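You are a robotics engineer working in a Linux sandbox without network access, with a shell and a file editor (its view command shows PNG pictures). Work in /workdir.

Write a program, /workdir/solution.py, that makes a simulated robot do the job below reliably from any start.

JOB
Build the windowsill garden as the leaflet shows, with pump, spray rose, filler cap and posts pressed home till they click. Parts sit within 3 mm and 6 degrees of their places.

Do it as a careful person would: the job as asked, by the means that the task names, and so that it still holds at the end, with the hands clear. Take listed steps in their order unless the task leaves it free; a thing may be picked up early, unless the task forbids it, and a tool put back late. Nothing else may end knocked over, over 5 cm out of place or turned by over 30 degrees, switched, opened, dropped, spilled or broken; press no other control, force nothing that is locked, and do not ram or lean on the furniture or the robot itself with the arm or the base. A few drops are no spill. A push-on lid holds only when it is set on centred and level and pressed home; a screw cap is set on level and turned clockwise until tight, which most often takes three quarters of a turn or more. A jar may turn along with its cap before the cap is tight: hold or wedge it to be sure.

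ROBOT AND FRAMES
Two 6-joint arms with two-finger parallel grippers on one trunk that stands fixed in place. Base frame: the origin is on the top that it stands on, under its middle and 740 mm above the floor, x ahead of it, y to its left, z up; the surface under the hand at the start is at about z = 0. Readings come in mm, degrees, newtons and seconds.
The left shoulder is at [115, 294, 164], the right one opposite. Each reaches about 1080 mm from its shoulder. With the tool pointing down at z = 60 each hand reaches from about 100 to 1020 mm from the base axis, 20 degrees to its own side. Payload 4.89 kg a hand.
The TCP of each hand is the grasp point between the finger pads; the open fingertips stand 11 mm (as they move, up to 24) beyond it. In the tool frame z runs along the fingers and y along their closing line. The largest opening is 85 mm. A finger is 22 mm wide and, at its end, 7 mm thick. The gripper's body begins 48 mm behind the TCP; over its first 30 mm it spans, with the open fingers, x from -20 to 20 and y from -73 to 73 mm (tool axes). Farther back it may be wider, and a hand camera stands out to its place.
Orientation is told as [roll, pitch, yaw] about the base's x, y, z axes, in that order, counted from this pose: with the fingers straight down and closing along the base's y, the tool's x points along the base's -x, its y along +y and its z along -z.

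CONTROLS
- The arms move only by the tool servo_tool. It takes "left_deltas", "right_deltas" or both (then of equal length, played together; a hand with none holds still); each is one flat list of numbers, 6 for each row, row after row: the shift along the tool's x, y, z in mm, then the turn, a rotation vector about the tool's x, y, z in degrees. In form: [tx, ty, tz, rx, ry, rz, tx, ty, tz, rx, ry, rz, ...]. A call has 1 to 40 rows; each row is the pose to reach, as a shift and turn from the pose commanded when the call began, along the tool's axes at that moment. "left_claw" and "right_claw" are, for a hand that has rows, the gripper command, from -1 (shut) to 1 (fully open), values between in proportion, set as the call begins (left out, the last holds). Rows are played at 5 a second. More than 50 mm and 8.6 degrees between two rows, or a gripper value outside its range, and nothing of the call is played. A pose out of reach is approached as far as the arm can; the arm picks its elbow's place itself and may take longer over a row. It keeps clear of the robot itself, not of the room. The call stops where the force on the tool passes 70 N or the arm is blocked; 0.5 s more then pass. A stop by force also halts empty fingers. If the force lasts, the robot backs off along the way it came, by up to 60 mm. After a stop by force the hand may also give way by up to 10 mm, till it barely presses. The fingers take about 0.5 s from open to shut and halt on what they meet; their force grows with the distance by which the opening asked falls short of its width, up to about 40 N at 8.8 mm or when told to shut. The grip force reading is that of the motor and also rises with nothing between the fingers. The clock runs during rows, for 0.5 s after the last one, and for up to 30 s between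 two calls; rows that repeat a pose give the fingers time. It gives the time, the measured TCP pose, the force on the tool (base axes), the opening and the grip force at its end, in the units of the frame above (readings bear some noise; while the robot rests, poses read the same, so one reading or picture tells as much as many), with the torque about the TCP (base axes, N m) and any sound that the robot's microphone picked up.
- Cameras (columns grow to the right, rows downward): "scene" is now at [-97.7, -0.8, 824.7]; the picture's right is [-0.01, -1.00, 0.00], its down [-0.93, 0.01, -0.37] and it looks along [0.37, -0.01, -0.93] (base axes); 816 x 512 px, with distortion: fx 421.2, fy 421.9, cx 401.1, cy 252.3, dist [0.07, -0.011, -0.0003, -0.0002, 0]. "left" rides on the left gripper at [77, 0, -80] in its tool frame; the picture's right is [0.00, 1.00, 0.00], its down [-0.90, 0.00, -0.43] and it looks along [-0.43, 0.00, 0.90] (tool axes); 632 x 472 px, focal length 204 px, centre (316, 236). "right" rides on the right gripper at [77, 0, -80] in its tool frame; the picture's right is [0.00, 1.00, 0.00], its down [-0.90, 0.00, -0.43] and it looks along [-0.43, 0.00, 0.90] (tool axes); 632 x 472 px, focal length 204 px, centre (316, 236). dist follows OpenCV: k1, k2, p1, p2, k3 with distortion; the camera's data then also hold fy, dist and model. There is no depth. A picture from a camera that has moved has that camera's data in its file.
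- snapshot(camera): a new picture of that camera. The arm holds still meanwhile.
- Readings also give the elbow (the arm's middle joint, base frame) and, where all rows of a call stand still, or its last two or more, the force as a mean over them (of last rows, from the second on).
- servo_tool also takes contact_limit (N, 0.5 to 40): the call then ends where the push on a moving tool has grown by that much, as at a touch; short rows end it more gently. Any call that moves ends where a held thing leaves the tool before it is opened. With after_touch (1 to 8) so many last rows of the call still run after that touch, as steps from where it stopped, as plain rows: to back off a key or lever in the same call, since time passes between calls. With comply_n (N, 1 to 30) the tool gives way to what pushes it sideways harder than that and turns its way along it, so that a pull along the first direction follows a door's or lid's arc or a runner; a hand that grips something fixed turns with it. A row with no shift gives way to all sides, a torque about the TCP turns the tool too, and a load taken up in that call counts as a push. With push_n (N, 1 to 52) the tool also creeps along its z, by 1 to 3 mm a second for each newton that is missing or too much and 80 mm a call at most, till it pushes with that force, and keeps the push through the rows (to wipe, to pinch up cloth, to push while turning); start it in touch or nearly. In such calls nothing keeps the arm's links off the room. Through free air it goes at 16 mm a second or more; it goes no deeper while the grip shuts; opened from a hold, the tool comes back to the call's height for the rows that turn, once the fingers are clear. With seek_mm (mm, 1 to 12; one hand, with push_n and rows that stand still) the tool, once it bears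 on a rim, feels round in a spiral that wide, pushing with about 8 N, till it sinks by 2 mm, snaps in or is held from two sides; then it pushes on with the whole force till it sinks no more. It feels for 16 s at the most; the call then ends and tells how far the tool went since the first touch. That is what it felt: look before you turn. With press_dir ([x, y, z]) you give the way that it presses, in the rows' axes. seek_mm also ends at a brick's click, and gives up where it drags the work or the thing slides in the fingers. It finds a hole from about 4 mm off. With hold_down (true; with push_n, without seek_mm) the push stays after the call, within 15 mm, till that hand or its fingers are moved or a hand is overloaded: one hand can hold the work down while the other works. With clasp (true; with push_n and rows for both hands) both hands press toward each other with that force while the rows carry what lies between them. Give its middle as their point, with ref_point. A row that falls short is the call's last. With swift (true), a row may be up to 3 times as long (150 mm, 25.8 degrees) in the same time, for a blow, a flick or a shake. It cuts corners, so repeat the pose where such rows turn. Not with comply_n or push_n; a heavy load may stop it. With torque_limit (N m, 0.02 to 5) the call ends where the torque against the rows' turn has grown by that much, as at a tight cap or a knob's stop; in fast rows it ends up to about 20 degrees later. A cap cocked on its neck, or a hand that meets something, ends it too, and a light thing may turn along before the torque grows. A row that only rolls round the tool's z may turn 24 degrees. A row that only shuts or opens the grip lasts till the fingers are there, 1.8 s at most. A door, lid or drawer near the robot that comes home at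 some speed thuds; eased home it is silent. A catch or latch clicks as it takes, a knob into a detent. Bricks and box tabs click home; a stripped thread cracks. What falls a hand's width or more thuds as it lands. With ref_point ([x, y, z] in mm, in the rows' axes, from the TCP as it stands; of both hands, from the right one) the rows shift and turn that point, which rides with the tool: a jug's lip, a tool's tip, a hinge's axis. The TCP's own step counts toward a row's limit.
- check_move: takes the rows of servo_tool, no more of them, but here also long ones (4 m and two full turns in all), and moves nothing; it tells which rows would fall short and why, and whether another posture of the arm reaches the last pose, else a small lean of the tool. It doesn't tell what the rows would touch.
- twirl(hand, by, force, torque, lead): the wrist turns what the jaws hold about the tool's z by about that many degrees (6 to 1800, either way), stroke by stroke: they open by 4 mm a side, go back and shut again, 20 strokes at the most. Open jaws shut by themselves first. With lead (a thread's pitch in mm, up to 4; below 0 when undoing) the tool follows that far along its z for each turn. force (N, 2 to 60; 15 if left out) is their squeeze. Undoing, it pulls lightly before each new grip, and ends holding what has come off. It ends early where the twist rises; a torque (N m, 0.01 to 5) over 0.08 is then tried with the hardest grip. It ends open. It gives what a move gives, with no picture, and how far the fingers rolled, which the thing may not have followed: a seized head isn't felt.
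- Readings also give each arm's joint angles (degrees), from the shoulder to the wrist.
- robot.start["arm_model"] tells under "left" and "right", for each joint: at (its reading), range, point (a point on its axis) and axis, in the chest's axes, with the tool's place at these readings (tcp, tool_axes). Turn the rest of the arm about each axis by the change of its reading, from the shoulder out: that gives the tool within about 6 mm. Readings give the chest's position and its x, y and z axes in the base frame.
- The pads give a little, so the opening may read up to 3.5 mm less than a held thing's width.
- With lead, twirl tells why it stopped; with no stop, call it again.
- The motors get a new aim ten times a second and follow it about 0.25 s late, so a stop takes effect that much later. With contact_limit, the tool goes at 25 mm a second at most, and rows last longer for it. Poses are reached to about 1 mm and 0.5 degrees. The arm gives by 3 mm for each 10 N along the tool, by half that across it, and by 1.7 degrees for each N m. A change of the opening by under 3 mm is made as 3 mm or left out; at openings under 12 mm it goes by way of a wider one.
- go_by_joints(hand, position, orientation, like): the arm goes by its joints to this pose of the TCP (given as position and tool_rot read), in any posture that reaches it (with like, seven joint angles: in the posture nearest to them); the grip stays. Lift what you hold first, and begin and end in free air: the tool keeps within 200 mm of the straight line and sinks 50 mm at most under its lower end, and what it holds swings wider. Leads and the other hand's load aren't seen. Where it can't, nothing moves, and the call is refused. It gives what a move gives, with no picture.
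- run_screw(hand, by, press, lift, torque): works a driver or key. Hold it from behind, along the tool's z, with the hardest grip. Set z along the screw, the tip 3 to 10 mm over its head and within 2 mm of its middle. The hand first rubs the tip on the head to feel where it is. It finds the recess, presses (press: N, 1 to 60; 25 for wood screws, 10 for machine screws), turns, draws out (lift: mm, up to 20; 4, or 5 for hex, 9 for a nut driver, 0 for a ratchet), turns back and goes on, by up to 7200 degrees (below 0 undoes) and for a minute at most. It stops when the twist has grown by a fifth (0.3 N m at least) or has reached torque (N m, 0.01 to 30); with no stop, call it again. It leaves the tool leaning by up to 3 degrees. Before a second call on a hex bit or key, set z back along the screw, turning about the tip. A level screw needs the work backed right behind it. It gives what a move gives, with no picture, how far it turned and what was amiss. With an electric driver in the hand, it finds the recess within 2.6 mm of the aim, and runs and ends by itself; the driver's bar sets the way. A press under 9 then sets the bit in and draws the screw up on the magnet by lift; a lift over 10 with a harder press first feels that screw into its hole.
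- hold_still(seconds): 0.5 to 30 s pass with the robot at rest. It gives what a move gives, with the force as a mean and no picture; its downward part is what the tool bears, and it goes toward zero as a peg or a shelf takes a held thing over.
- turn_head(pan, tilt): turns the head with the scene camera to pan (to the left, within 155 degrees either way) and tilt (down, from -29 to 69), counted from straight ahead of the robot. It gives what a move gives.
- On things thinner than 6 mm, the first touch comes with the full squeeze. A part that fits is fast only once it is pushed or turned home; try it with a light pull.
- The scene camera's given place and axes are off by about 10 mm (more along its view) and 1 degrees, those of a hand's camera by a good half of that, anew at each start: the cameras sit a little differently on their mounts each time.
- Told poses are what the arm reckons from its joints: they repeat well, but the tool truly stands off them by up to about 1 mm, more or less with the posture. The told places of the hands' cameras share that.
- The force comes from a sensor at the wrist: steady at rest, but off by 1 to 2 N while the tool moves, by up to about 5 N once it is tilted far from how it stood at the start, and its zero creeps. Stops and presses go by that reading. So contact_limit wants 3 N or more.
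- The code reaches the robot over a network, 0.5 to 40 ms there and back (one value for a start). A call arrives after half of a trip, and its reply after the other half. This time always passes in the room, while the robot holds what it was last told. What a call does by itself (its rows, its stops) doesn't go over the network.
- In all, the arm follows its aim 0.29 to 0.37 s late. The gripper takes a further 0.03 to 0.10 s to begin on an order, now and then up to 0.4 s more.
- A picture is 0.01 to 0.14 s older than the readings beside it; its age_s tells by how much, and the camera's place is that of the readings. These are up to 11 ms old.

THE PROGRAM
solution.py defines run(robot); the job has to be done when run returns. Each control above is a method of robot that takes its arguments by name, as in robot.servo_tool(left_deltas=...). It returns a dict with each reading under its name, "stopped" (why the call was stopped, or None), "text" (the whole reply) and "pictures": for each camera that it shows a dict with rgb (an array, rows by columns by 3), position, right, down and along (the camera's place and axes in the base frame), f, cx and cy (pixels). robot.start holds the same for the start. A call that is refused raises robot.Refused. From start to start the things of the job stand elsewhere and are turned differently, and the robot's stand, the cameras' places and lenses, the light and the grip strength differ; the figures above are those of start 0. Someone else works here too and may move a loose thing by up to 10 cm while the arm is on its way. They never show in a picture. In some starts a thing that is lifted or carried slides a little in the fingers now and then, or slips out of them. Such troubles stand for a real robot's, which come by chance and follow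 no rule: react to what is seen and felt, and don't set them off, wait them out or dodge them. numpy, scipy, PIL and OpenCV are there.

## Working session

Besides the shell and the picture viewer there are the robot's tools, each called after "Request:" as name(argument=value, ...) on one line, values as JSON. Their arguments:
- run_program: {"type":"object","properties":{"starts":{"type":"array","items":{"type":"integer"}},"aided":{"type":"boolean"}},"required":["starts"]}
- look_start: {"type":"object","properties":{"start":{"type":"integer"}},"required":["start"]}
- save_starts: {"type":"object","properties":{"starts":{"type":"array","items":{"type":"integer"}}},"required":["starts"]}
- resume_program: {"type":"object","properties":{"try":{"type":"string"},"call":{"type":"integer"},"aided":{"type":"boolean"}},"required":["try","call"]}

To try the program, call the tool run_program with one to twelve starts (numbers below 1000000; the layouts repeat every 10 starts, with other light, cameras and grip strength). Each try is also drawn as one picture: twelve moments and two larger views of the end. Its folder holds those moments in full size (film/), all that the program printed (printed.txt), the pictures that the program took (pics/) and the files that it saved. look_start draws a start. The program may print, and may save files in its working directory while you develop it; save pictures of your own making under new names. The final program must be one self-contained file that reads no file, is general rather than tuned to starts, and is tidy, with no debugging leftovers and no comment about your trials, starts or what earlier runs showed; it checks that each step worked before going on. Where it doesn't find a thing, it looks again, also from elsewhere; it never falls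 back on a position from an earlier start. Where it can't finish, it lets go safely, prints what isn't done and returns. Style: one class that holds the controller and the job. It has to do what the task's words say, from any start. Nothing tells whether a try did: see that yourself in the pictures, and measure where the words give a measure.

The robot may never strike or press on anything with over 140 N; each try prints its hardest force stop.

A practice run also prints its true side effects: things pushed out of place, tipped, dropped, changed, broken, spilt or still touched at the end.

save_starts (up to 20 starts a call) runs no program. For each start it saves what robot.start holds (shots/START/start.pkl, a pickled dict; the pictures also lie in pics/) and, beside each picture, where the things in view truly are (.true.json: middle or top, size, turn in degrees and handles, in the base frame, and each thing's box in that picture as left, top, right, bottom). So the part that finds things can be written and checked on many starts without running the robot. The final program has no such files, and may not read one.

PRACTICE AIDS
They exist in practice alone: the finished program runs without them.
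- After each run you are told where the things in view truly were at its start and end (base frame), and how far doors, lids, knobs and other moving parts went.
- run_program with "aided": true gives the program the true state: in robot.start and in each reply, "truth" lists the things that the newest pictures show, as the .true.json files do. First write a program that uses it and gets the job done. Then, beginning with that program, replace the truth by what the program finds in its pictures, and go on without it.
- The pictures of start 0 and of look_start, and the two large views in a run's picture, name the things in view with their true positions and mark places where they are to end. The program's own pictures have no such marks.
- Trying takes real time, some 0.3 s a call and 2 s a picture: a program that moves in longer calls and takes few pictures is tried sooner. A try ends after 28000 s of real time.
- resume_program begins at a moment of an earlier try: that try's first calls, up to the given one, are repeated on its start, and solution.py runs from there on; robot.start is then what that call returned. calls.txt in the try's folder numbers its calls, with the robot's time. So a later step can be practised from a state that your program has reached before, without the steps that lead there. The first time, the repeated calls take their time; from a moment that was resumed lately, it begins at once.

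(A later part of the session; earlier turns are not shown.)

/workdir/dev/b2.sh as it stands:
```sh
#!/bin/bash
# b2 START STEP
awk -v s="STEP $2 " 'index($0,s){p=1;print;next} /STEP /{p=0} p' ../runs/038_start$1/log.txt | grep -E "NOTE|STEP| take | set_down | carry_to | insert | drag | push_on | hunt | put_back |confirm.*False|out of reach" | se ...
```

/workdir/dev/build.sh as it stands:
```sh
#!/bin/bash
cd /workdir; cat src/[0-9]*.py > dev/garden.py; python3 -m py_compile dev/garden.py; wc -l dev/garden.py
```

```bash
cd /workdir; cat dev/harness.py | head -150; ls runs/038_start177
```

```text
import sys, os; sys.path.insert(0,'/workdir/dev')
os.environ.setdefault('OMP_NUM_THREADS','1'); os.environ.setdefault('OPENBLAS_NUM_THREADS','1')
import pickle, time, resource
from garden import *
import garden as G
cv2.setNumThreads(1)
class Counter:
    """counts robot calls and remembers the newest truth"""
    def __init__(s,robot): s._r=robot; s.n=0; s.truth=None; s.start=robot.start; s.Refused=robot.Refused; s.f=open('replies.txt','w')
    def __getattr__(s,name):
        f=getattr(s._r,name)
        def call(**k):
            s.n+=1; r=f(**k); s.truth=r.get('truth',s.truth)
            if name not in('snapshot',): print('#',s.n,name,{a:(b if not a.endswith('deltas') else (len(b)//6,b[-6:])) for a,b in k.items()},'\n',r.get('text'),file=s.f,flush=True)
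            return r
        return call
class Rec(GardenBuilder):
    def __init__(s,robot):
        super().__init__(Counter(robot)); s.nviews=0; s.t0=time.time(); s.tag=''; s.logf=open('log.txt','w'); s.vf=open('views.seq','wb')
    def log(s,*a):
        print(f"[{s.robot.n} t{s.state['time']:.0f}]",*[np.round(x,2) if isinstance(x,(float,np.floating,np.ndarray)) else x for x in a],file=s.logf,flush=True)
    def snap(s,hand):
        v=super().snap(hand); v.truth=s.robot.truth; v.tag=s.tag; v.time=s.state['time']; v.index=s.nviews; v.call=s.robot.n; s.nviews+=1
        d=dict(vars(v)); d['maps']={}; d['rgb']=None; d['things']=[(t.kind,t.pose.copy()) for t in s.things]; d['mount']=dict(s.mount); pickle.dump(d,s.vf); s.vf.flush(); return v
    def dump(s,name='state.pkl'):
        pickle.dump(dict(mount=s.mount,tone=s.table_tone,things=[{k:v for k,v in vars(t).items() if k!='form'} for t in s.things],call=s.robot.n,state={k:v for k,v in s.state.items() if k!='pictures'}),open(name,'wb'))
    def restore(s,path):
        d=pickle.load(open(path,'rb')); restore(s,d)
    def usage(s):
        u=resource.getrusage(resource.RUSAGE_SELF); return f"sim {s.state['time']:.0f}s real {time.time()-s.t0:.0f}s cpu {u.ru_utime:.0f}s mem {u.ru_maxrss//1024}MB calls {s.robot.n} pics {s.nviews}"
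def restore(s,d):
    s.mount=d['mount']; s.table_tone=d['tone']; s.things=[SimpleNamespace(form=SHAPES[t['kind']],**{'fallen':False,**t}) for t in d['things']]
    s.tank=s.all_of('tank')[0]; s.table=s.all_of('table')[0]
def short(x):
    if isinstance(x,SimpleNamespace):
        if hasattr(x,'kind'): return f"<{x.kind} {x.pose[:3,3].round(1)}>"
        if hasattr(x,'rgb'): return f"v{getattr(x,'index','?')}"
        if hasattr(x,'held'): return f"[{x.hand} c{x.cost:.1f} {'seat' if x.seated else 'relay'} w{x.width} held{untwist(inverse(DOWNWARD)@x.held).round(1)} end{x.end[:3,3].round(0)}]"
        return 'ns'
    if isinstance(x,np.ndarray): return str(untwist(x).round(2)) if x.shape==(4,4) else (str(x.round(1)) if x.size<=6 else f'arr{x.shape}')
    if isinstance(x,(float,np.floating)): return f'{x:.2f}'
    if isinstance(x,(list,tuple)): return '('+' '.join(short(y) for y in x[:6])+')'
    return str(x)
def traced(name):
    f=getattr(GardenBuilder,name)
    def w(s,*a,**k):
        d=s.depth=getattr(s,'depth',0)+1; old=s.tag; s.tag=name
        r='RAISED'
        try: r=f(s,*a,**k)
        finally: s.depth=d-1; s.tag=old; s.log('  '*d+name,*[short(x) for x in a],'->',short(r))
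        return r
    setattr(Rec,name,w)
np.set_printoptions(suppress=True,linewidth=200)
for n in ('install take confirm note_grip register carry_to set_down insert hunt find_small look_at lose find_large find_workplace press push_on lid_on_top leaning in_seats verify recover seek seek_garden put_back lower preview catches find_seat drag').split():
    if hasattr(GardenBuilder,n): traced(n)
_fit=GardenBuilder.fit
def fit(s,views,pose,form,*a,**k):
    r=_fit(s,views,pose,form,*a,**k)
    if hasattr(form,'middle') and s.tag in('note_grip','register','insert','confirm','verify','find_seat','preview','seek_garden'):
        kind=[n for n in SHAPES if SHAPES[n] is form]; ax=a[3] if len(a)>3 else np.eye(4)
        d=ax[:3,:3].T@(carry(r[0],[form.middle])[0]-carry(pose,[form.middle])[0]); rot=ax[:3,:3].T@untwist(r[0]@inverse(pose))[3:]
        s.log('  '*(s.depth+1)+'fit',*kind,short(views),'moved',d,rot,'sup',r[1])
    return r
Rec.fit=fit
def check_grip(s,thing,plan,view):
    before=view.tool@plan.held; GardenBuilder.check_grip(s,thing,plan,view); f=thing.form
    dm=s.pads(view)[:3,:3].T@(carry(thing.pose,[f.middle])-carry(before,[f.middle]))[0]
    sup=[s.support([s.match_edges(view,p,plan.seen,1.5,s.screens(view,thing))]) for p in(before,thing.pose)]
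    s.log('  '*(s.depth+1)+'check_grip',short(view),np.array(sup))
    if norm(dm)>0.01: s.log('NOTE slid',dm.round(1),round(norm(untwist(thing.pose@inverse(before))[3:]),1))
Rec.check_grip=check_grip
_play=GardenBuilder.play
def play(s,hand,poses,opening=None,**o):
    r=_play(s,hand,poses,opening,**o); e=s.tool(hand)[:3,3]-poses[-1][:3,3]
    if r or o or opening is not None or norm(e)>1.5: s.log('  '*(getattr(s,'depth',0)+1)+'play',hand[0],len(poses),opening,o,'err',e,'F',s.load(hand),'gap',s.opening(hand),s.state[hand+'_gripper_force'],(r or '')[29:75] or r or '',s.state.get('heard') or '')
    return r
Rec.play=play
_attempt=GardenBuilder.attempt
def attempt(s,thing,plan,host):
    s.tries=getattr(s,'tries',0)+1
    if s.tries>s.most: raise RuntimeError('too many attempts')
    return _attempt(s,thing,plan,host)
Rec.attempt=attempt; Rec.most=14
_add=GardenBuilder.add
def add(s,kind,pose,fallen=False):
    if s.tank is not None and s.tank.seat is not None and (fallen or kind in('deck','bar','post')):
        m=carry(pose,[SHAPES[kind].middle])[0]; T=[t for v in s.views for t in getattr(v,'truth',None) or [] if kind in t['name'] and norm(t['centre']-m)<45]
        s.log('NOTE found',kind,m.round(),f'tilt{tilt_of(pose):.0f}',*[f"true{t['centre']}t{t['tilt']}" for t in T[-1:]])
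    return _add(s,kind,pose,fallen)
Rec.add=add
class Clumsy(Rec):
    """fault injection: lets each step's part go once on its way"""
    most=14; times=1; kinds=SMALL_PARTS+('post',); chance=1.0; drags=0.0; early=0.45
    def install(s,kind,*a):
        s.rng=getattr(s,'rng',None) or np.random.default_rng(int(time.time()*1000)%100000)
        s.armed=s.times*(kind in s.kinds and s.rng.random()<s.chance); s.soon=s.rng.random()<s.early; s.dragme=s.rng.random()<s.drags; return Rec.install(s,kind,*a)
    def options(s,kind,seat,setbacks):
        F=[t for t in s.all_of(kind) if t.fallen and t.seat is None]
        if F and s.dragme: s.dragme=False; s.things=[t for t in s.things if t is F[0]]+[t for t in s.things if t is not F[0]]; return []
        O=Rec.options(s,kind,seat,setbacks); return [o for o in O if o[1].fallen] or O
    def play(s,hand,poses,opening=None,**o):
        if s.carried and s.armed and (s.tag=='carry_to' or s.tag=='take' and s.soon and len(poses)>5):
            s.armed-=1; s.soon=s.rng.random()<s.early; k=s.rng.integers(0,len(poses)-1); w=s.opening(hand)
            if k: Rec.play(s,hand,poses[:k])
            Rec.play(s,hand,poses[k:k+3],min(w+8,85)); s.log('NOTE let fall at',carry(inverse(s.tank.pose),[s.tool(hand)[:3,3]])[0].round())
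            raise InterruptedError('test')
        return Rec.play(s,hand,poses,opening,**o)
def job(robot,*a,**k):
    import traceback
    try: job_(robot,*a,**k)
    except Exception as e:
        traceback.print_exc(file=open('crash.txt','w')); print('CRASH',repr(e)[:150])
def job_(robot,first=0,last=99,resume=None,cls=Rec,only=None):
    g=cls(robot); fails=0
    if resume: g.restore(resume)
    else:
        ok=g.survey(); print('survey',ok,g.usage(),[k for k in SHAPES if g.missing(k)])
    for k,step in list(enumerate(STEPS))[first:last]:
        if only and k not in only: continue
        g.dump(f'state{k}.pkl'); g.log('STEP',k,*step); g.tries=0
        try: ok=g.install(*step)
        except RuntimeError: ok=False
        if not ok:
            print('FAILED step',k,step); g.log('NOTE FAILED')
            if cls is Rec or step[0] in('pump','deck') or fails>1: break
            fails+=1; SHAPES[step[0]].count=len(g.all_of(step[0])); g.ghosts=[]
        for t in g.robot.truth or []:
            c=carry(inverse(g.tank.pose),[t['centre']])[0]
            if t['name'].split()[-1]==step[0] and norm(c[:2]-step[2][:2])<25: g.log('TRUTH',t['name'],c,t['foot_top_z'],'tilt',t['tilt'],'yaw',wrap(t['yaw']-heading(g.tank.pose)))
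    for h in HANDS: g.park(h)
    g.dump(); print(g.usage())
calls.txt
film
film.png
log.txt
pics
printed.txt
replies.txt
solution.py
state.pkl
state10.pkl
state11.pkl
state12.pkl
state2.pkl
state3.pkl
state5.pkl
state6.pkl
state7.pkl
state8.pkl
state9.pkl
views.seq
```

```bash
cd /workdir/dev; ./b2.sh 177 6 | head -30; ./b2.sh 177 12 | head -24; ./b2.sh 173 3 | head -20;  ./b2.sh 171 12 | head -12; ./b2.sh 173 8 | head -12
```

```text
[243] STEP 6 basket deck (-98, 33, 39)
[258] NOTE let fall at [57. -181. 152.]
[258] take <basket [486 82 0. ]> [left c4 seat w48  end[653. -122. 40.]] -> RAISED
[269] NOTE found basket [526. 2. 15.] tilt180
[269] hunt (basket) True -> None
[278] confirm <basket [525. 3 45]> (v63 v64) -> False
[280] take <basket [525. 3 45]> [right c38 relay w48  end[638. 313. 31.]] -> False
[290] NOTE found basket [525. 3. 15.] tilt180
[290] hunt (basket) True -> None
[298] confirm <basket [524 4 45]> (v68 v69) -> False
[300] take <basket [524 4 45]> [right c39 relay w48  end[638. 313. 31.]] -> False
[310] NOTE found basket [525. 3. 15.] tilt180
[310] hunt (basket) True -> None
[318] confirm <basket [524 3 45]> (v73 v74) -> False
[320] take <basket [524 3 45]> [right c39 relay w48  end[837. 134. 31.]] -> False
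[330] NOTE found basket [525. 2. 15.] tilt180
[330] hunt (basket) True -> None
[340] confirm <basket [525 3 45]> (v78 v79) -> False
[342] take <basket [525 3 45]> [left c41 relay w48  end[653. 288. 31.]] -> False
[351] NOTE found basket [526. 2. 15.] tilt180
[351] hunt (basket) True -> None
[360] confirm <basket [525 3 45]> (v83 v84) -> False
[362] take <basket [525 3 45]> [left c44 relay w48  end[738. 264. 31.]] -> False
[371] NOTE found basket [526. 3. 15.] tilt180
[371] hunt (basket) True -> None
[380] confirm <basket [525. 4 45]> (v88 v89) -> False
[382] take <basket [525. 4 45]> [right c42 relay w48  end[516. 346. 31.]] -> False
[391] NOTE found basket [525. 3. 15.] tilt180
[391] hunt (basket) True -> None
[400] confirm <basket [525 3 45]> (v93 v94) -> False
[1068] STEP 12 pod basket (98, 33, 42)
[1120] hunt (pod) True -> None
[1171] hunt (pod) True -> None
[1223] hunt (pod) True -> None
[1279] hunt (pod) True -> None
[1333] hunt (pod) True -> None
[1333] NOTE FAILED
[122] STEP 3 cap deck (0, 44, 74)
[136] take <cap [764 -112 0. ]> [right c4 seat w31  end[539. -184. 74.]] -> True
[138] NOTE let fall at [-66. 25. 147.]
[138] carry_to <cap [764 -112 0. ]> [right c4 seat w31  end[539. -184. 74.]] -> RAISED
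[153] NOTE found cap [704. -116. 9.] tilt0
[153] hunt (cap) True -> None
[168] take <pod [760. -26 0. ]> [right c6 relay w33  end[643. 57. 0.]] -> True
[169] carry_to <pod [760. -26 0. ]> [right c6 relay w33  end[643. 57. 0.]] -> True
[178] set_down <pod [643 57 0. ]> [right c6 relay w33  end[643. 57. 0.]] -> True
[192] take <basket [756 -182 0. ]> [right c7 relay w48  end[446. 220. 0.]] -> True
[193] carry_to <basket [756 -182 0. ]> [right c7 relay w48  end[446. 220. 0.]] -> True
[202] set_down <basket [446 220 0. ]> [right c7 relay w48  end[446. 220. 0.]] -> True
[212] push_on right <cap [704. -115 0. ]> 0 [30 26 0. ] -> 1
[212] drag <cap [704. -115 0. ]> -> None
[222] NOTE found cap [703. -114. 9.] tilt0
[222] hunt (cap) True -> None
[232] push_on right <cap [703 -114 0. ]> 0 [33 22 0. ] -> 0
[232] drag <cap [703 -114 0. ]> -> None
[242] NOTE found cap [702. -111. 9.] tilt0
[242] hunt (cap) True -> None
[712] STEP 12 pod basket (98, 33, 42)
[713] push_on right <pod [1063 -18 13]> 0 [7 39 0. ] -> inf
[715] push_on left <pod [1063 -18 13]> 0 [7 39 0. ] -> inf
[715] drag <pod [1063 -18 13]> -> None
[725] NOTE found pod [1067. -49. 15.] tilt86 true[1067, -51, 16]t87
[725] hunt (pod) True -> None
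[727] push_on right <pod [1064. -19 13]> 0 [7 39 0. ] -> inf
[728] push_on left <pod [1064. -19 13]> 0 [7 39 0. ] -> inf
[728] drag <pod [1064. -19 13]> -> None
[738] NOTE found pod [1067. -49. 15.] tilt86 true[1067, -51, 16]t87
[738] hunt (pod) True -> None
[740] push_on right <pod [1063 -19 13]> 0 [7 39 0. ] -> inf
[550] STEP 8 basket deck (98, 33, 39)
[565] NOTE let fall at [-462. -137. 149.]
[565] take <basket [1009 -19 0. ]> [left c18 relay w48  end[765. 175. 0.]] -> RAISED
[579] NOTE found basket [1053. -66. 22.] tilt75 true[1049, -59, 21]t77
[579] hunt (basket) True -> None
[594] take <dipstick [401 -253 0. ]> [left c6 relay w21  end[763. 15. 0.]] -> True
[595] carry_to <dipstick [401 -253 0. ]> [left c6 relay w21  end[763. 15. 0.]] -> True
[604] set_down <dipstick [762 14 0. ]> [left c6 relay w21  end[763. 15. 0.]] -> True
[620] take <pod [1003 -131 0. ]> [right c12 relay w33  end[765. 175. 0.]] -> True
[621] carry_to <pod [1003 -131 0. ]> [right c12 relay w33  end[765. 175. 0.]] -> True
[630] set_down <pod [765 174 0. ]> [right c12 relay w33  end[765. 175. 0.]] -> True
[631] push_on right <basket [1034 -43 14]> 0 [12 37 0. ] -> inf
```

```bash
cd /workdir; cat src/60_grasp.py
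```

```text
    # ------------------------------------------------------------------ choosing grasps

    @staticmethod
    def grasps(thing):
        """The ways to take a thing as it rests: its pose in the hand, the width, and the tool poses that give both."""
        pose, found = thing.pose, []
        ground = carry(pose, thing.form.skin)[:, 2].min()
        for rank, (width, x, z, depth, axis) in enumerate(GRIPS[thing.kind]):
            if axis is not None and abs(pose[2, axis]) > 0.5:
                continue
            middle = carry(pose, [[x, 0, z]])[0]
            standing = axis is None and abs(pose[2, 2]) > 0.999
            closing = pose[:3, axis] if axis is not None else pose[:3, 1] if standing else np.cross(UP, pose[:3, 2])
            spins = np.arange(0, 360, 15) if standing else np.arange(-30, 31, 15) if axis is None else np.zeros(1)
            for turned in range(0, 360, 360 if standing else 30 if axis is None and abs(pose[2, 2]) > 0.97 else 180):
                level = (turn('z', np.degrees(np.arctan2(closing[1], closing[0])) - 90)
                         @ turn('x', np.degrees(np.arcsin(closing[2]))) @ turn('z', turned))
                for pitch in (0, 15, -15, 30, -30, 42, -42, 52, -52, 62, -62):
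                    cos, sin = np.cos(np.radians(pitch)), np.sin(np.radians(pitch))
                    sunk = depth * cos + 11 * abs(sin) + 2.5 + ground - middle[2]
                    tool = (shift(*middle + max(sunk, 0) * UP) @ level @ turn('y', pitch) @ DOWNWARD
                            @ shift(z=depth - fingertip(width)))
                    held = inverse(tool) @ pose
                    across, along, deep = carry(held, thing.form.paint).T
                    too_wide = ((abs(across) < 12) & (abs(along) > width / 2 + 1) & (deep < fingertip(width))).any()
                    palm_gap = distance_to_blocks(carry(inverse(held), [PALM]), thing.form.blocks).min()
                    if sunk > depth + 3 or palm_gap < 25 or too_wide:
                        continue
                    straight = -held[2, 2] > np.cos(np.radians(SEAT_TILT.get(thing.kind, 2)))
                    found.append(SimpleNamespace(held=held, width=width, cost=1.2 * rank + max(sunk, 0) / 4,
                                                 seats=x == 0 and abs(held[1, 2]) < 0.03 and straight,
                                                 tools=pose @ turn('z', spins) @ inverse(held)))
        return found

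    def effort(self, hand, tools, opening, blocks, beside):
        """How awkward each tool pose is to come down to; infinite where that can't be done."""
        costs = np.full(len(tools), np.inf)
        tilts = np.degrees(np.arccos(np.clip(-tools[:, 2, 2], -1, 1)))
        joints = [self.postures(hand, shift(z=height) @ tools) for height in (0, 30, 60, HOVER)]
        kept = np.flatnonzero(np.isfinite(joints).all((0, 2)) & (tilts < 66))
        gaps = np.full(len(tools), np.inf)
        for level, margin in zip(joints, (1.0, 2.0, 3.0, 5.0)):
            if len(kept):
                gap = self.clearance(hand, level[kept], blocks, opening, floor=-20.0, beside=beside)
                gaps[kept] = np.minimum(gaps[kept], gap)
                kept = kept[gap > margin]
        if len(kept):
            # The robot has its own idea of what is too near to itself.
            balked = np.any([np.abs(joints - balk).max(2).min(0)[kept] < 10 for balk in self.balks[hand]], 0)
            room = np.minimum(joints[0] - JOINT_LOW, JOINT_HIGH - joints[0])[kept].min(1)
            low = self.clearance(hand, joints[0][kept], MAST, opening, beside=beside) < 1.0
            body = self.clearance(hand, joints[0][kept], MAST, opening, floor=-np.inf, beside=beside)
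            sight = carry(tools[kept], np.linspace(CAMERA, (fingertip(opening) - 8) * UP, 16)[:-2])
            blind = distance_to_blocks(sight, blocks).min(axis=(1, 2)) < 4
            costs[kept] = np.where(low, np.inf, tilts[kept] / 12 + 16 / (gaps[kept] + 1) + 10 / (room + 4) + 5 * blind
                                   + 30 / (body + 4) + np.abs(joints[0][kept, 5]) / 300
                                   + np.maximum(joints[0][kept, 0] - 70, 0) / 8 + 8 * balked)
        return costs

    def spots(self, thing, stance):
        """Poses at free places near the tank in which a thing can be set down for a new grip, with their costs."""
        lowest = carry(stance, thing.form.skin)[:, 2].min()
        stance = shift(*-carry(stance, [thing.form.middle])[0, :2], -lowest) @ stance
        size = norm(carry(stance, thing.form.skin)[:, :2]).max()
        places, blocks = self.free_places(40, 20, thing), self.obstacles(thing)
        room = distance_to_blocks(places + 20 * UP, blocks).min(1) - size
        headroom = distance_to_blocks(places + 130 * UP, blocks).min(1)
        rim = (TABLE - np.abs(carry(inverse(self.table.pose), places)[:, :2])).min(1) - size
        cost = (norm(places - self.tank.pose[:3, 3]) / 300 + 3 * (norm(places - thing.pose[:3, 3]) < 60)
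                + ([80, 100, 250] / np.maximum(np.c_[room - 15, headroom, rim], 1)).sum(1))
        chosen = []
        for index in cost.argsort():
            if len(chosen) < 14 and (norm(places[chosen] - places[index]) > 100).all():
                chosen.append(index)
        chosen, yaws = (axis.ravel() for axis in np.meshgrid(chosen, np.arange(SPOT_TURNS) * 360 / SPOT_TURNS))
        ends = flat_poses(*places[chosen, :2].T, yaws) @ stance
        blocked = distance_to_blocks(carry(ends, thing.form.skin), blocks).min(axis=(1, 2)) < 25
        costs = np.where(blocked, np.inf, RELAY + cost[chosen] - cost.min())
        return SimpleNamespace(seated=False, ends=ends, costs=costs)

    def destinations(self, thing, seat):
        """Sets of poses that a thing may be put in, with their costs: its seat, then the steps that lead there."""
        goal = None
        if seat is not None:
            ends = seat @ turn('z', np.arange(0, 360, SYMMETRY.get(thing.kind, 15)))
            goal = SimpleNamespace(seated=True, ends=ends, costs=np.zeros(len(ends)))
            yield goal
        stances = [stance for stance, least in ((np.eye(4), 0), (turn('y', 100), 143), (thing.pose, 37))
                   if tilt_of(thing.pose) >= least]
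        for stance in thing.form.rests if thing.kind == 'post' else stances:
            step = self.spots(thing, stance)
            onward = self.onward(thing, step.ends, goal) if goal else np.zeros(len(step.ends))
            if thing.form.round and stance[2, 2] == 1:
                onward = np.tile(onward.reshape(SPOT_TURNS, -1).min(0), SPOT_TURNS)
            goal, step.costs = step, step.costs + onward
            yield goal

    def putting(self, grasp, hand, goal, blocks, beside):
        """What it costs to put a thing that is held in this way into each pose of a set."""
        if goal.seated and not grasp.seats:
            return np.full(len(goal.ends), np.inf)
        return goal.costs + self.effort(hand, goal.ends @ inverse(grasp.held), grasp.width + RELEASE, blocks, beside)

    def onward(self, thing, starts, goal):
        """For each of some resting poses, what it costs to take a thing from there to a set of poses."""
        costs, blocks = np.full(len(starts), goal.costs.min() + 40), self.obstacles(thing)
        resting = SimpleNamespace(kind=thing.kind, form=thing.form, pose=starts[0])
        for grasp, hand in product(self.grasps(resting), HANDS):
            put = self.putting(grasp, hand, goal, blocks, PARKED).min()
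            if np.isfinite(put):
                picks = self.effort(hand, starts @ inverse(grasp.held), grasp.width + PLAY, blocks, PARKED)
                costs = np.minimum(costs, grasp.cost + picks + put)
        return costs

    def choose(self, thing, seat, setbacks):
        """The best way to bring a thing to its seat or a step nearer to that; None if there is none.

        Setbacks blur the costs, so that a way that has failed is not chosen again and again.
        """
        blocks, best = self.obstacles(thing), SimpleNamespace(cost=np.inf)
        for goal in self.destinations(thing, seat):
            for beside, grasp, hand in product(PARKINGS, self.grasps(thing), HANDS):
                start = grasp.cost + 3 * (beside is not PARKINGS[0]) + 0.5 * (not self.parked(self.other(hand)))
                start += self.random.uniform(0, setbacks)
                if start + goal.costs.min() + np.degrees(np.arccos(-grasp.tools[0, 2, 2])) / 12 + 1 > best.cost:
                    continue
                picks = start + self.effort(hand, grasp.tools, grasp.width + PLAY, blocks, beside)
                picks += self.random.uniform(0, setbacks, len(picks))
                if thing.kind in LONG_PARTS and np.isfinite(picks).all():
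                    lifted, load = self.postures(hand, shift(z=HOVER) @ grasp.tools), carry(grasp.held, thing.form.skin)
                    picks -= self.load_gaps(hand, lifted, blocks, load, beside)[0].clip(max=0) / 3
                if picks.min() + goal.costs.min() + 1 < best.cost:
                    puts = self.putting(grasp, hand, goal, blocks, beside)
                    puts += self.random.uniform(0, setbacks, len(puts))
                    if picks.min() + puts.min() < best.cost:
                        best = SimpleNamespace(cost=picks.min() + puts.min(), hand=hand, beside=beside,
                                               seated=goal.seated, tool=grasp.tools[picks.argmin()], held=grasp.held,
                                               width=grasp.width, end=goal.ends[puts.argmin()], setbacks=setbacks)
            if best.cost < 2 * RELAY + 4:
                break
        return best if np.isfinite(best.cost) else None
```

```bash
cd /workdir/dev; awk -v s="STEP 6 " 'index($0,s){p=1;print;next} /STEP /{p=0} p' ../runs/038_start177/log.txt | sed -n 1,50p | cut -c1-200; cat t30.py; sed -n 1,75p ../src/70_handle.py
```

```text
[243 t507] STEP 6 basket deck (-98, 33, 39.0)
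[245 t512]       play l 3 62.5 {} err [0.43 0.11 0.44] F [-0.22 -0.42  1.05] gap 62.4 0.1  
[247 t513]         fit dome (v57) moved [ 1.44 -0.3   0.  ] [0. 0. 0.] sup 0.74
[247 t513]       confirm <dome [373.1 109.2   0. ]> (v57) -> True
[247 t513]         fit basket (v57) moved [0.49 0.65 0.  ] [0. 0. 0.] sup 0.72
[247 t513]       confirm <basket [594.4  49.2   0. ]> (v57) -> True
[247 t513]         fit dome (v57) moved [1.05 0.48 0.  ] [0. 0. 0.] sup 0.66
[247 t513]       confirm <dome [496.  193.3   0. ]> (v57) -> True
[247 t513]         fit basket (v57) moved [0.66 0.05 0.  ] [0. 0. 0.] sup 0.76
[247 t513]       confirm <basket [485.8  82.7   0. ]> (v57) -> True
[249 t519]       play l 19 None {'contact_limit': 4} err [-0.43 -0.04 -0.06] F [-0.33 -0.37 -0.39] gap 62.4 0.1  
[251 t520]         fit basket (v57 v58) moved [ 0.18 -0.18  0.  ] [0. 0. 0.] sup 0.68
[251 t520]         fit basket (v58) moved [ 0.12 -0.1   0.  ] [0. 0. 0.] sup 0.61
[251 t520]       confirm <basket [486.   82.6   0. ]> (v57 v58) -> True
[253 t522]       play l 3 44.5 {} err [0.2  0.15 0.14] F [-0.09 -0.02  0.66] gap 48.9 19.9  
[255 t523]         fit basket (v59) moved [0.46 0.44 0.  ] [ 0.   -0.    0.01] sup 0.57
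[255 t523]       note_grip <basket [486.7  82.8   0. ]> [left c4.9 seat w48.5 held[  0.9   0.4 -58.   -0.   -0.    0. ] end[ 653. -122.   40.]] v59 -> None
[258 t527]       play l 3 56.9 {} err [-0.9  -0.05 -0.16] F [ 0.43 -1.06 -0.46] gap 57.2 0.0  
[258 t527] NOTE let fall at [  57. -181.  152.]
[258 t527]     take <basket [486.7  82.8   0. ]> [left c4.9 seat w48.5 held[  0.9   0.4 -58.   -0.   -0.    0. ] end[ 653. -122.   40.]] -> RAISED
[258 t527]       lose <basket [485.1  82.5   0. ]> -> None
[260 t530]       play l 3 85.0 {} err [-1.    0.15  0.24] F [-0.25 -0.44 -0.71] gap 85.3 0.1  
[260 t530]     recover left -> None
[260 t530]           in_seats () basket -> ()
[260 t530]         find_small arr(45982, 3) (basket) True 0.00 -> ()
[263 t533]         look_at [485.1  82.5  30. ] 198.45 -> v60
[263 t533]           in_seats (v60) basket -> ()
[263 t533]         find_small arr(45982, 3) (basket) True 0.55 -> ([527.2   2.1  15.5])
[266 t545]         look_at [527.2   2.1  15.5] 198.45 -> v61
[266 t545]           in_seats (v60 v61) basket -> ()
[266 t545]         find_small arr(45982, 3) (basket) True 0.00 -> ([526.    2.3  15.5])
[269 t563]         look_at [526.    2.3  15.5] 198.45 -> v62
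[269 t563]           in_seats (v60 v61 v62) basket -> ((0.79 basket [ 649.46  -55.51   40.06   -0.     -0.   -176.54]))
[269 t563] NOTE found basket [526.   2.  15.] tilt180
[269 t563]         find_small arr(45982, 3) (basket) True 0.55 -> ()
[269 t563]       hunt (basket) True -> None
[269 t563]     seek basket -> None
[270 t583]       play l 18 None {} err [ 1.3  -0.51  0.68] F [-0.15  0.44 -0.49] gap 85.3 0.1  
[271 t588]       play r 21 None {} err [-0.23  1.85  1.4 ] F [ 0.22 -0.46  0.45] gap 20.3 0.1  
[272 t589]       play r 3 62.5 {} err [-0.23  1.75  1.4 ] F [ 0.35 -0.92  0.57] gap 62.4 0.1  
[274 t590]         fit basket (v63) moved [-1.42  0.54  0.  ] [0. 0. 0.] sup 0.85
[274 t590]       confirm <basket [593.   49.7   0. ]> (v63) -> True
[274 t590]         fit basket (v63) moved [-0.92  1.4   0.  ] [0. 0. 0.] sup 0.44
[274 t590]       confirm <basket [525.    3.7  45.5]> (v63) -> True
[276 t595]       play r 18 None {'contact_limit': 4} err [ 0.59 -0.05 -0.1 ] F [-0.17  0.38  0.25] gap 62.4 0.1  
[278 t596]         fit basket (v63 v64) moved [0.34 0.08 0.  ] [0. 0. 0.] sup 0.41
[278 t596]         fit basket (v64) moved [0.07 0.05 0.  ] [0. 0. 0.] sup 0.38
[278 t596]         lose <basket [525.    3.7  45.5]> -> None
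[278 t596]       confirm <basket [525.    3.7  45.5]> (v63 v64) -> False
[280 t600]     take <basket [525.    3.7  45.5]> [right c38.8 relay w48.5 held[-17.2   0.   12.    0.  150.    0. ] end[638. 313.  31.]] -> False
from meas import *
# usage: run kind view-indices -> crops round the believed (next view's) pose of the kind nearest the hand
run,kind=sys.argv[1:3]; idx=list(map(int,sys.argv[3:]))
g,V=loadrun(run,'state0.pkl',only=lambda v:v.index in idx); ims=[]
for k in idx:
    v=V[k]; w=V[min(k+1,len(V)-1)]; g.mount=v.mount
    p=min([p for n,p in w.things+v.things if n==kind],key=lambda p:norm(p[:2,3]-v.tool[:2,3]))
    im=draw(g,v,[(p,SHAPES[kind])],size=(330,330),pad=14); cv2.putText(im,str(k),(5,20),0,0.7,(0,255,255),2); ims.append(im)
    t=[t for t in v.truth or [] if kind in t['name'] and norm(np.array(t['centre'][:2])-p[:2,3])<60]
    print(k,carry(p,[SHAPES[kind].middle]).round(1),[(x['centre'],x['yaw'],x['tilt'],x['foot_top_z']) for x in t])
sheet(ims,min(4,len(ims)))

    # ------------------------------------------------------------------ taking and placing

    def look(self, hand):
        """A picture for the work at hand; older ones are dropped, as things may have moved since."""
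        self.views = self.views[-2:]
        return self.snap(hand)

    def confirm(self, thing, views, least=PRESENT - 0.06):
        """Fits a loose thing to fresh pictures, and counts it as lost if the last one should show it and doesn't."""
        pose, score = self.settle(views, thing.pose, thing.form, thing)
        if len(views) > 1:
            score = self.settle(views[-1:], pose, thing.form, thing, reaches=(1.5,))[1]
        shown = self.in_sight(views[-1], carry(pose, thing.form.skin), self.screens(views[-1], thing))
        if score < least and shown.sum() > 8:
            self.lose(thing)
            return False
        thing.pose = pose
        return True

    def check_around(self, view, target):
        """Makes sure of the small parts near a place, and looks for those that have gone missing."""
        for thing in list(self.things):
            if (thing.kind in SMALL_PARTS and thing.seat is None and thing is not self.carried
                    and 1 < norm(thing.pose[:2, 3] - target[:2]) < 150
                    and self.witnesses([view], thing.pose, thing.form, thing)):
                self.confirm(thing, [view])
        if self.lost():
            places = self.free_places(5, 6)
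            self.find_small(places[norm(places[:, :2] - target[:2]) < 220], SMALL_PARTS, False)

    def come_over(self, plan, tool):
        """Brings the empty hand over a pose, opened for the plan's grip; on the way it is no wider than that."""
        hand, opening = plan.hand, plan.width + PLAY
        if self.opening(hand) > opening + 3:
            self.set_opening(hand, opening)
        if not (self.make_way(hand, plan.beside) and self.travel(hand, shift(z=plan.hover) @ tool)):
            return False
        self.set_opening(hand, opening)
        return True

    def take(self, thing, plan):
        """Grips and lifts a thing; False if it is not where the plan has it."""
        hand, opening, to_tool = plan.hand, plan.width + PLAY, inverse(thing.pose) @ plan.tool
        if not self.come_over(plan, plan.tool):
            return False
        self.views = []
        above = self.look(hand)
        self.check_around(above, thing.pose[:3, 3])
        if not self.confirm(thing, [above]):
            return False
        if thing.kind in ('pump', 'post'):
            self.orient(thing, 2)
        tool = thing.pose @ to_tool
        if (norm(untwist(inverse(plan.tool) @ tool)[3:]) > 40
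                or np.isinf(self.effort(hand, tool[None], opening, self.obstacles(thing), plan.beside)[0])):
            return False
        self.glide(hand, shift(z=HOVER - 10) @ tool)
        if not self.glide(hand, tool, 5, contact_limit=4) and self.confirm(thing, [above, self.look(hand)]):
            plan.start, tool = thing.pose, thing.pose @ to_tool
            self.glide(hand, tool, 2)
            self.set_opening(hand, plan.width - SQUEEZE.get(thing.kind, 10))
            if self.holds(plan):
                self.note_grip(thing, plan, self.look(hand))
                self.carried, self.ghosts = thing, self.lost()[::-1]
            else:
                self.set_opening(hand, opening)
                self.lose(thing)
        self.glide(hand, shift(z=12) @ self.aim[hand], 4)
        self.glide(hand, shift(z=HOVER) @ tool, 15)
        return self.carried is not None

    def holds(self, plan):
        return self.state[plan.hand + '_gripper_force'] > 3 and abs(self.opening(plan.hand) - plan.width) < 3.5
```

```bash
cd /workdir/dev; export OMP_NUM_THREADS=1; ./build.sh; sed -i "s/'state0.pkl'/os.environ.get('ST','state0.pkl')/" t30.py; ST=state6.pkl python3 t30.py 038_start177 basket 60 61 62 63 64 68 69 73; grep -n "def sheet" -A8 meas.py | head -20; cat ../runs/038_start177/printed.txt | head
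```

```text
2137 dev/garden.py
24:def sheet(ims,cols,path='/workdir/dev/m1.png'):
25-    ims=list(ims)
26-    while len(ims)%cols: ims.append(ims[0]*0)
27-    cv2.imwrite(path,np.vstack([np.hstack(ims[r:r+cols]) for r in range(0,len(ims),cols)]))
28-def joint(g,items,hands=(),reaches=(6,4,3,2,1.5,1.5),verbose=True):
29-    """items: dict(views, pose, make(dims)->form, dims, dsig, spread). Frees camera mounts of hands. dims are linearised numerically."""
30-    for reach in reaches:
31-        M=[]
32-        for it in items:
survey True sim 208s real 420s cpu 98s mem 373MB calls 84 pics 25 []
The basket has slipped out of the fingers.
The basket has slipped out of the fingers.
FAILED step 6 ('basket', 'deck', (-98, 33, 39.0))
The basket has slipped out of the fingers.
The basket has slipped out of the fingers.
The basket has slipped out of the fingers.
FAILED step 12 ('pod', 'basket', (98, 33, 42.0))
sim 3717s real 6149s cpu 1296s mem 375MB calls 1334 pics 335Traceback (most recent call last):
  File "/workdir/dev/t30.py", line 4, in <module>
    g,V=loadrun(run,os.environ.get('ST','state0.pkl'),only=lambda v:v.index in idx); ims=[]
                    ^^
NameError: name 'os' is not defined. Did you forget to import 'os'?
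```

```bash
cd /workdir/dev; export OMP_NUM_THREADS=1; sed -i "1s/.*/import os; from meas import */" t30.py; ST=state6.pkl python3 t30.py 038_start177 basket 60 61 62 63 64 68 69 73
```

```text
60 [[594.4  49.2  30. ]] []
61 [[594.4  49.2  30. ]] []
62 [[525.9   2.3  15.5]] []
63 [[525.    3.7  15.5]] []
64 [[525.    3.7  15.5]] []
68 [[524.2   4.7  15.5]] []
69 [[524.2   4.7  15.5]] []
73 [[524.5   3.4  15.5]] []
```

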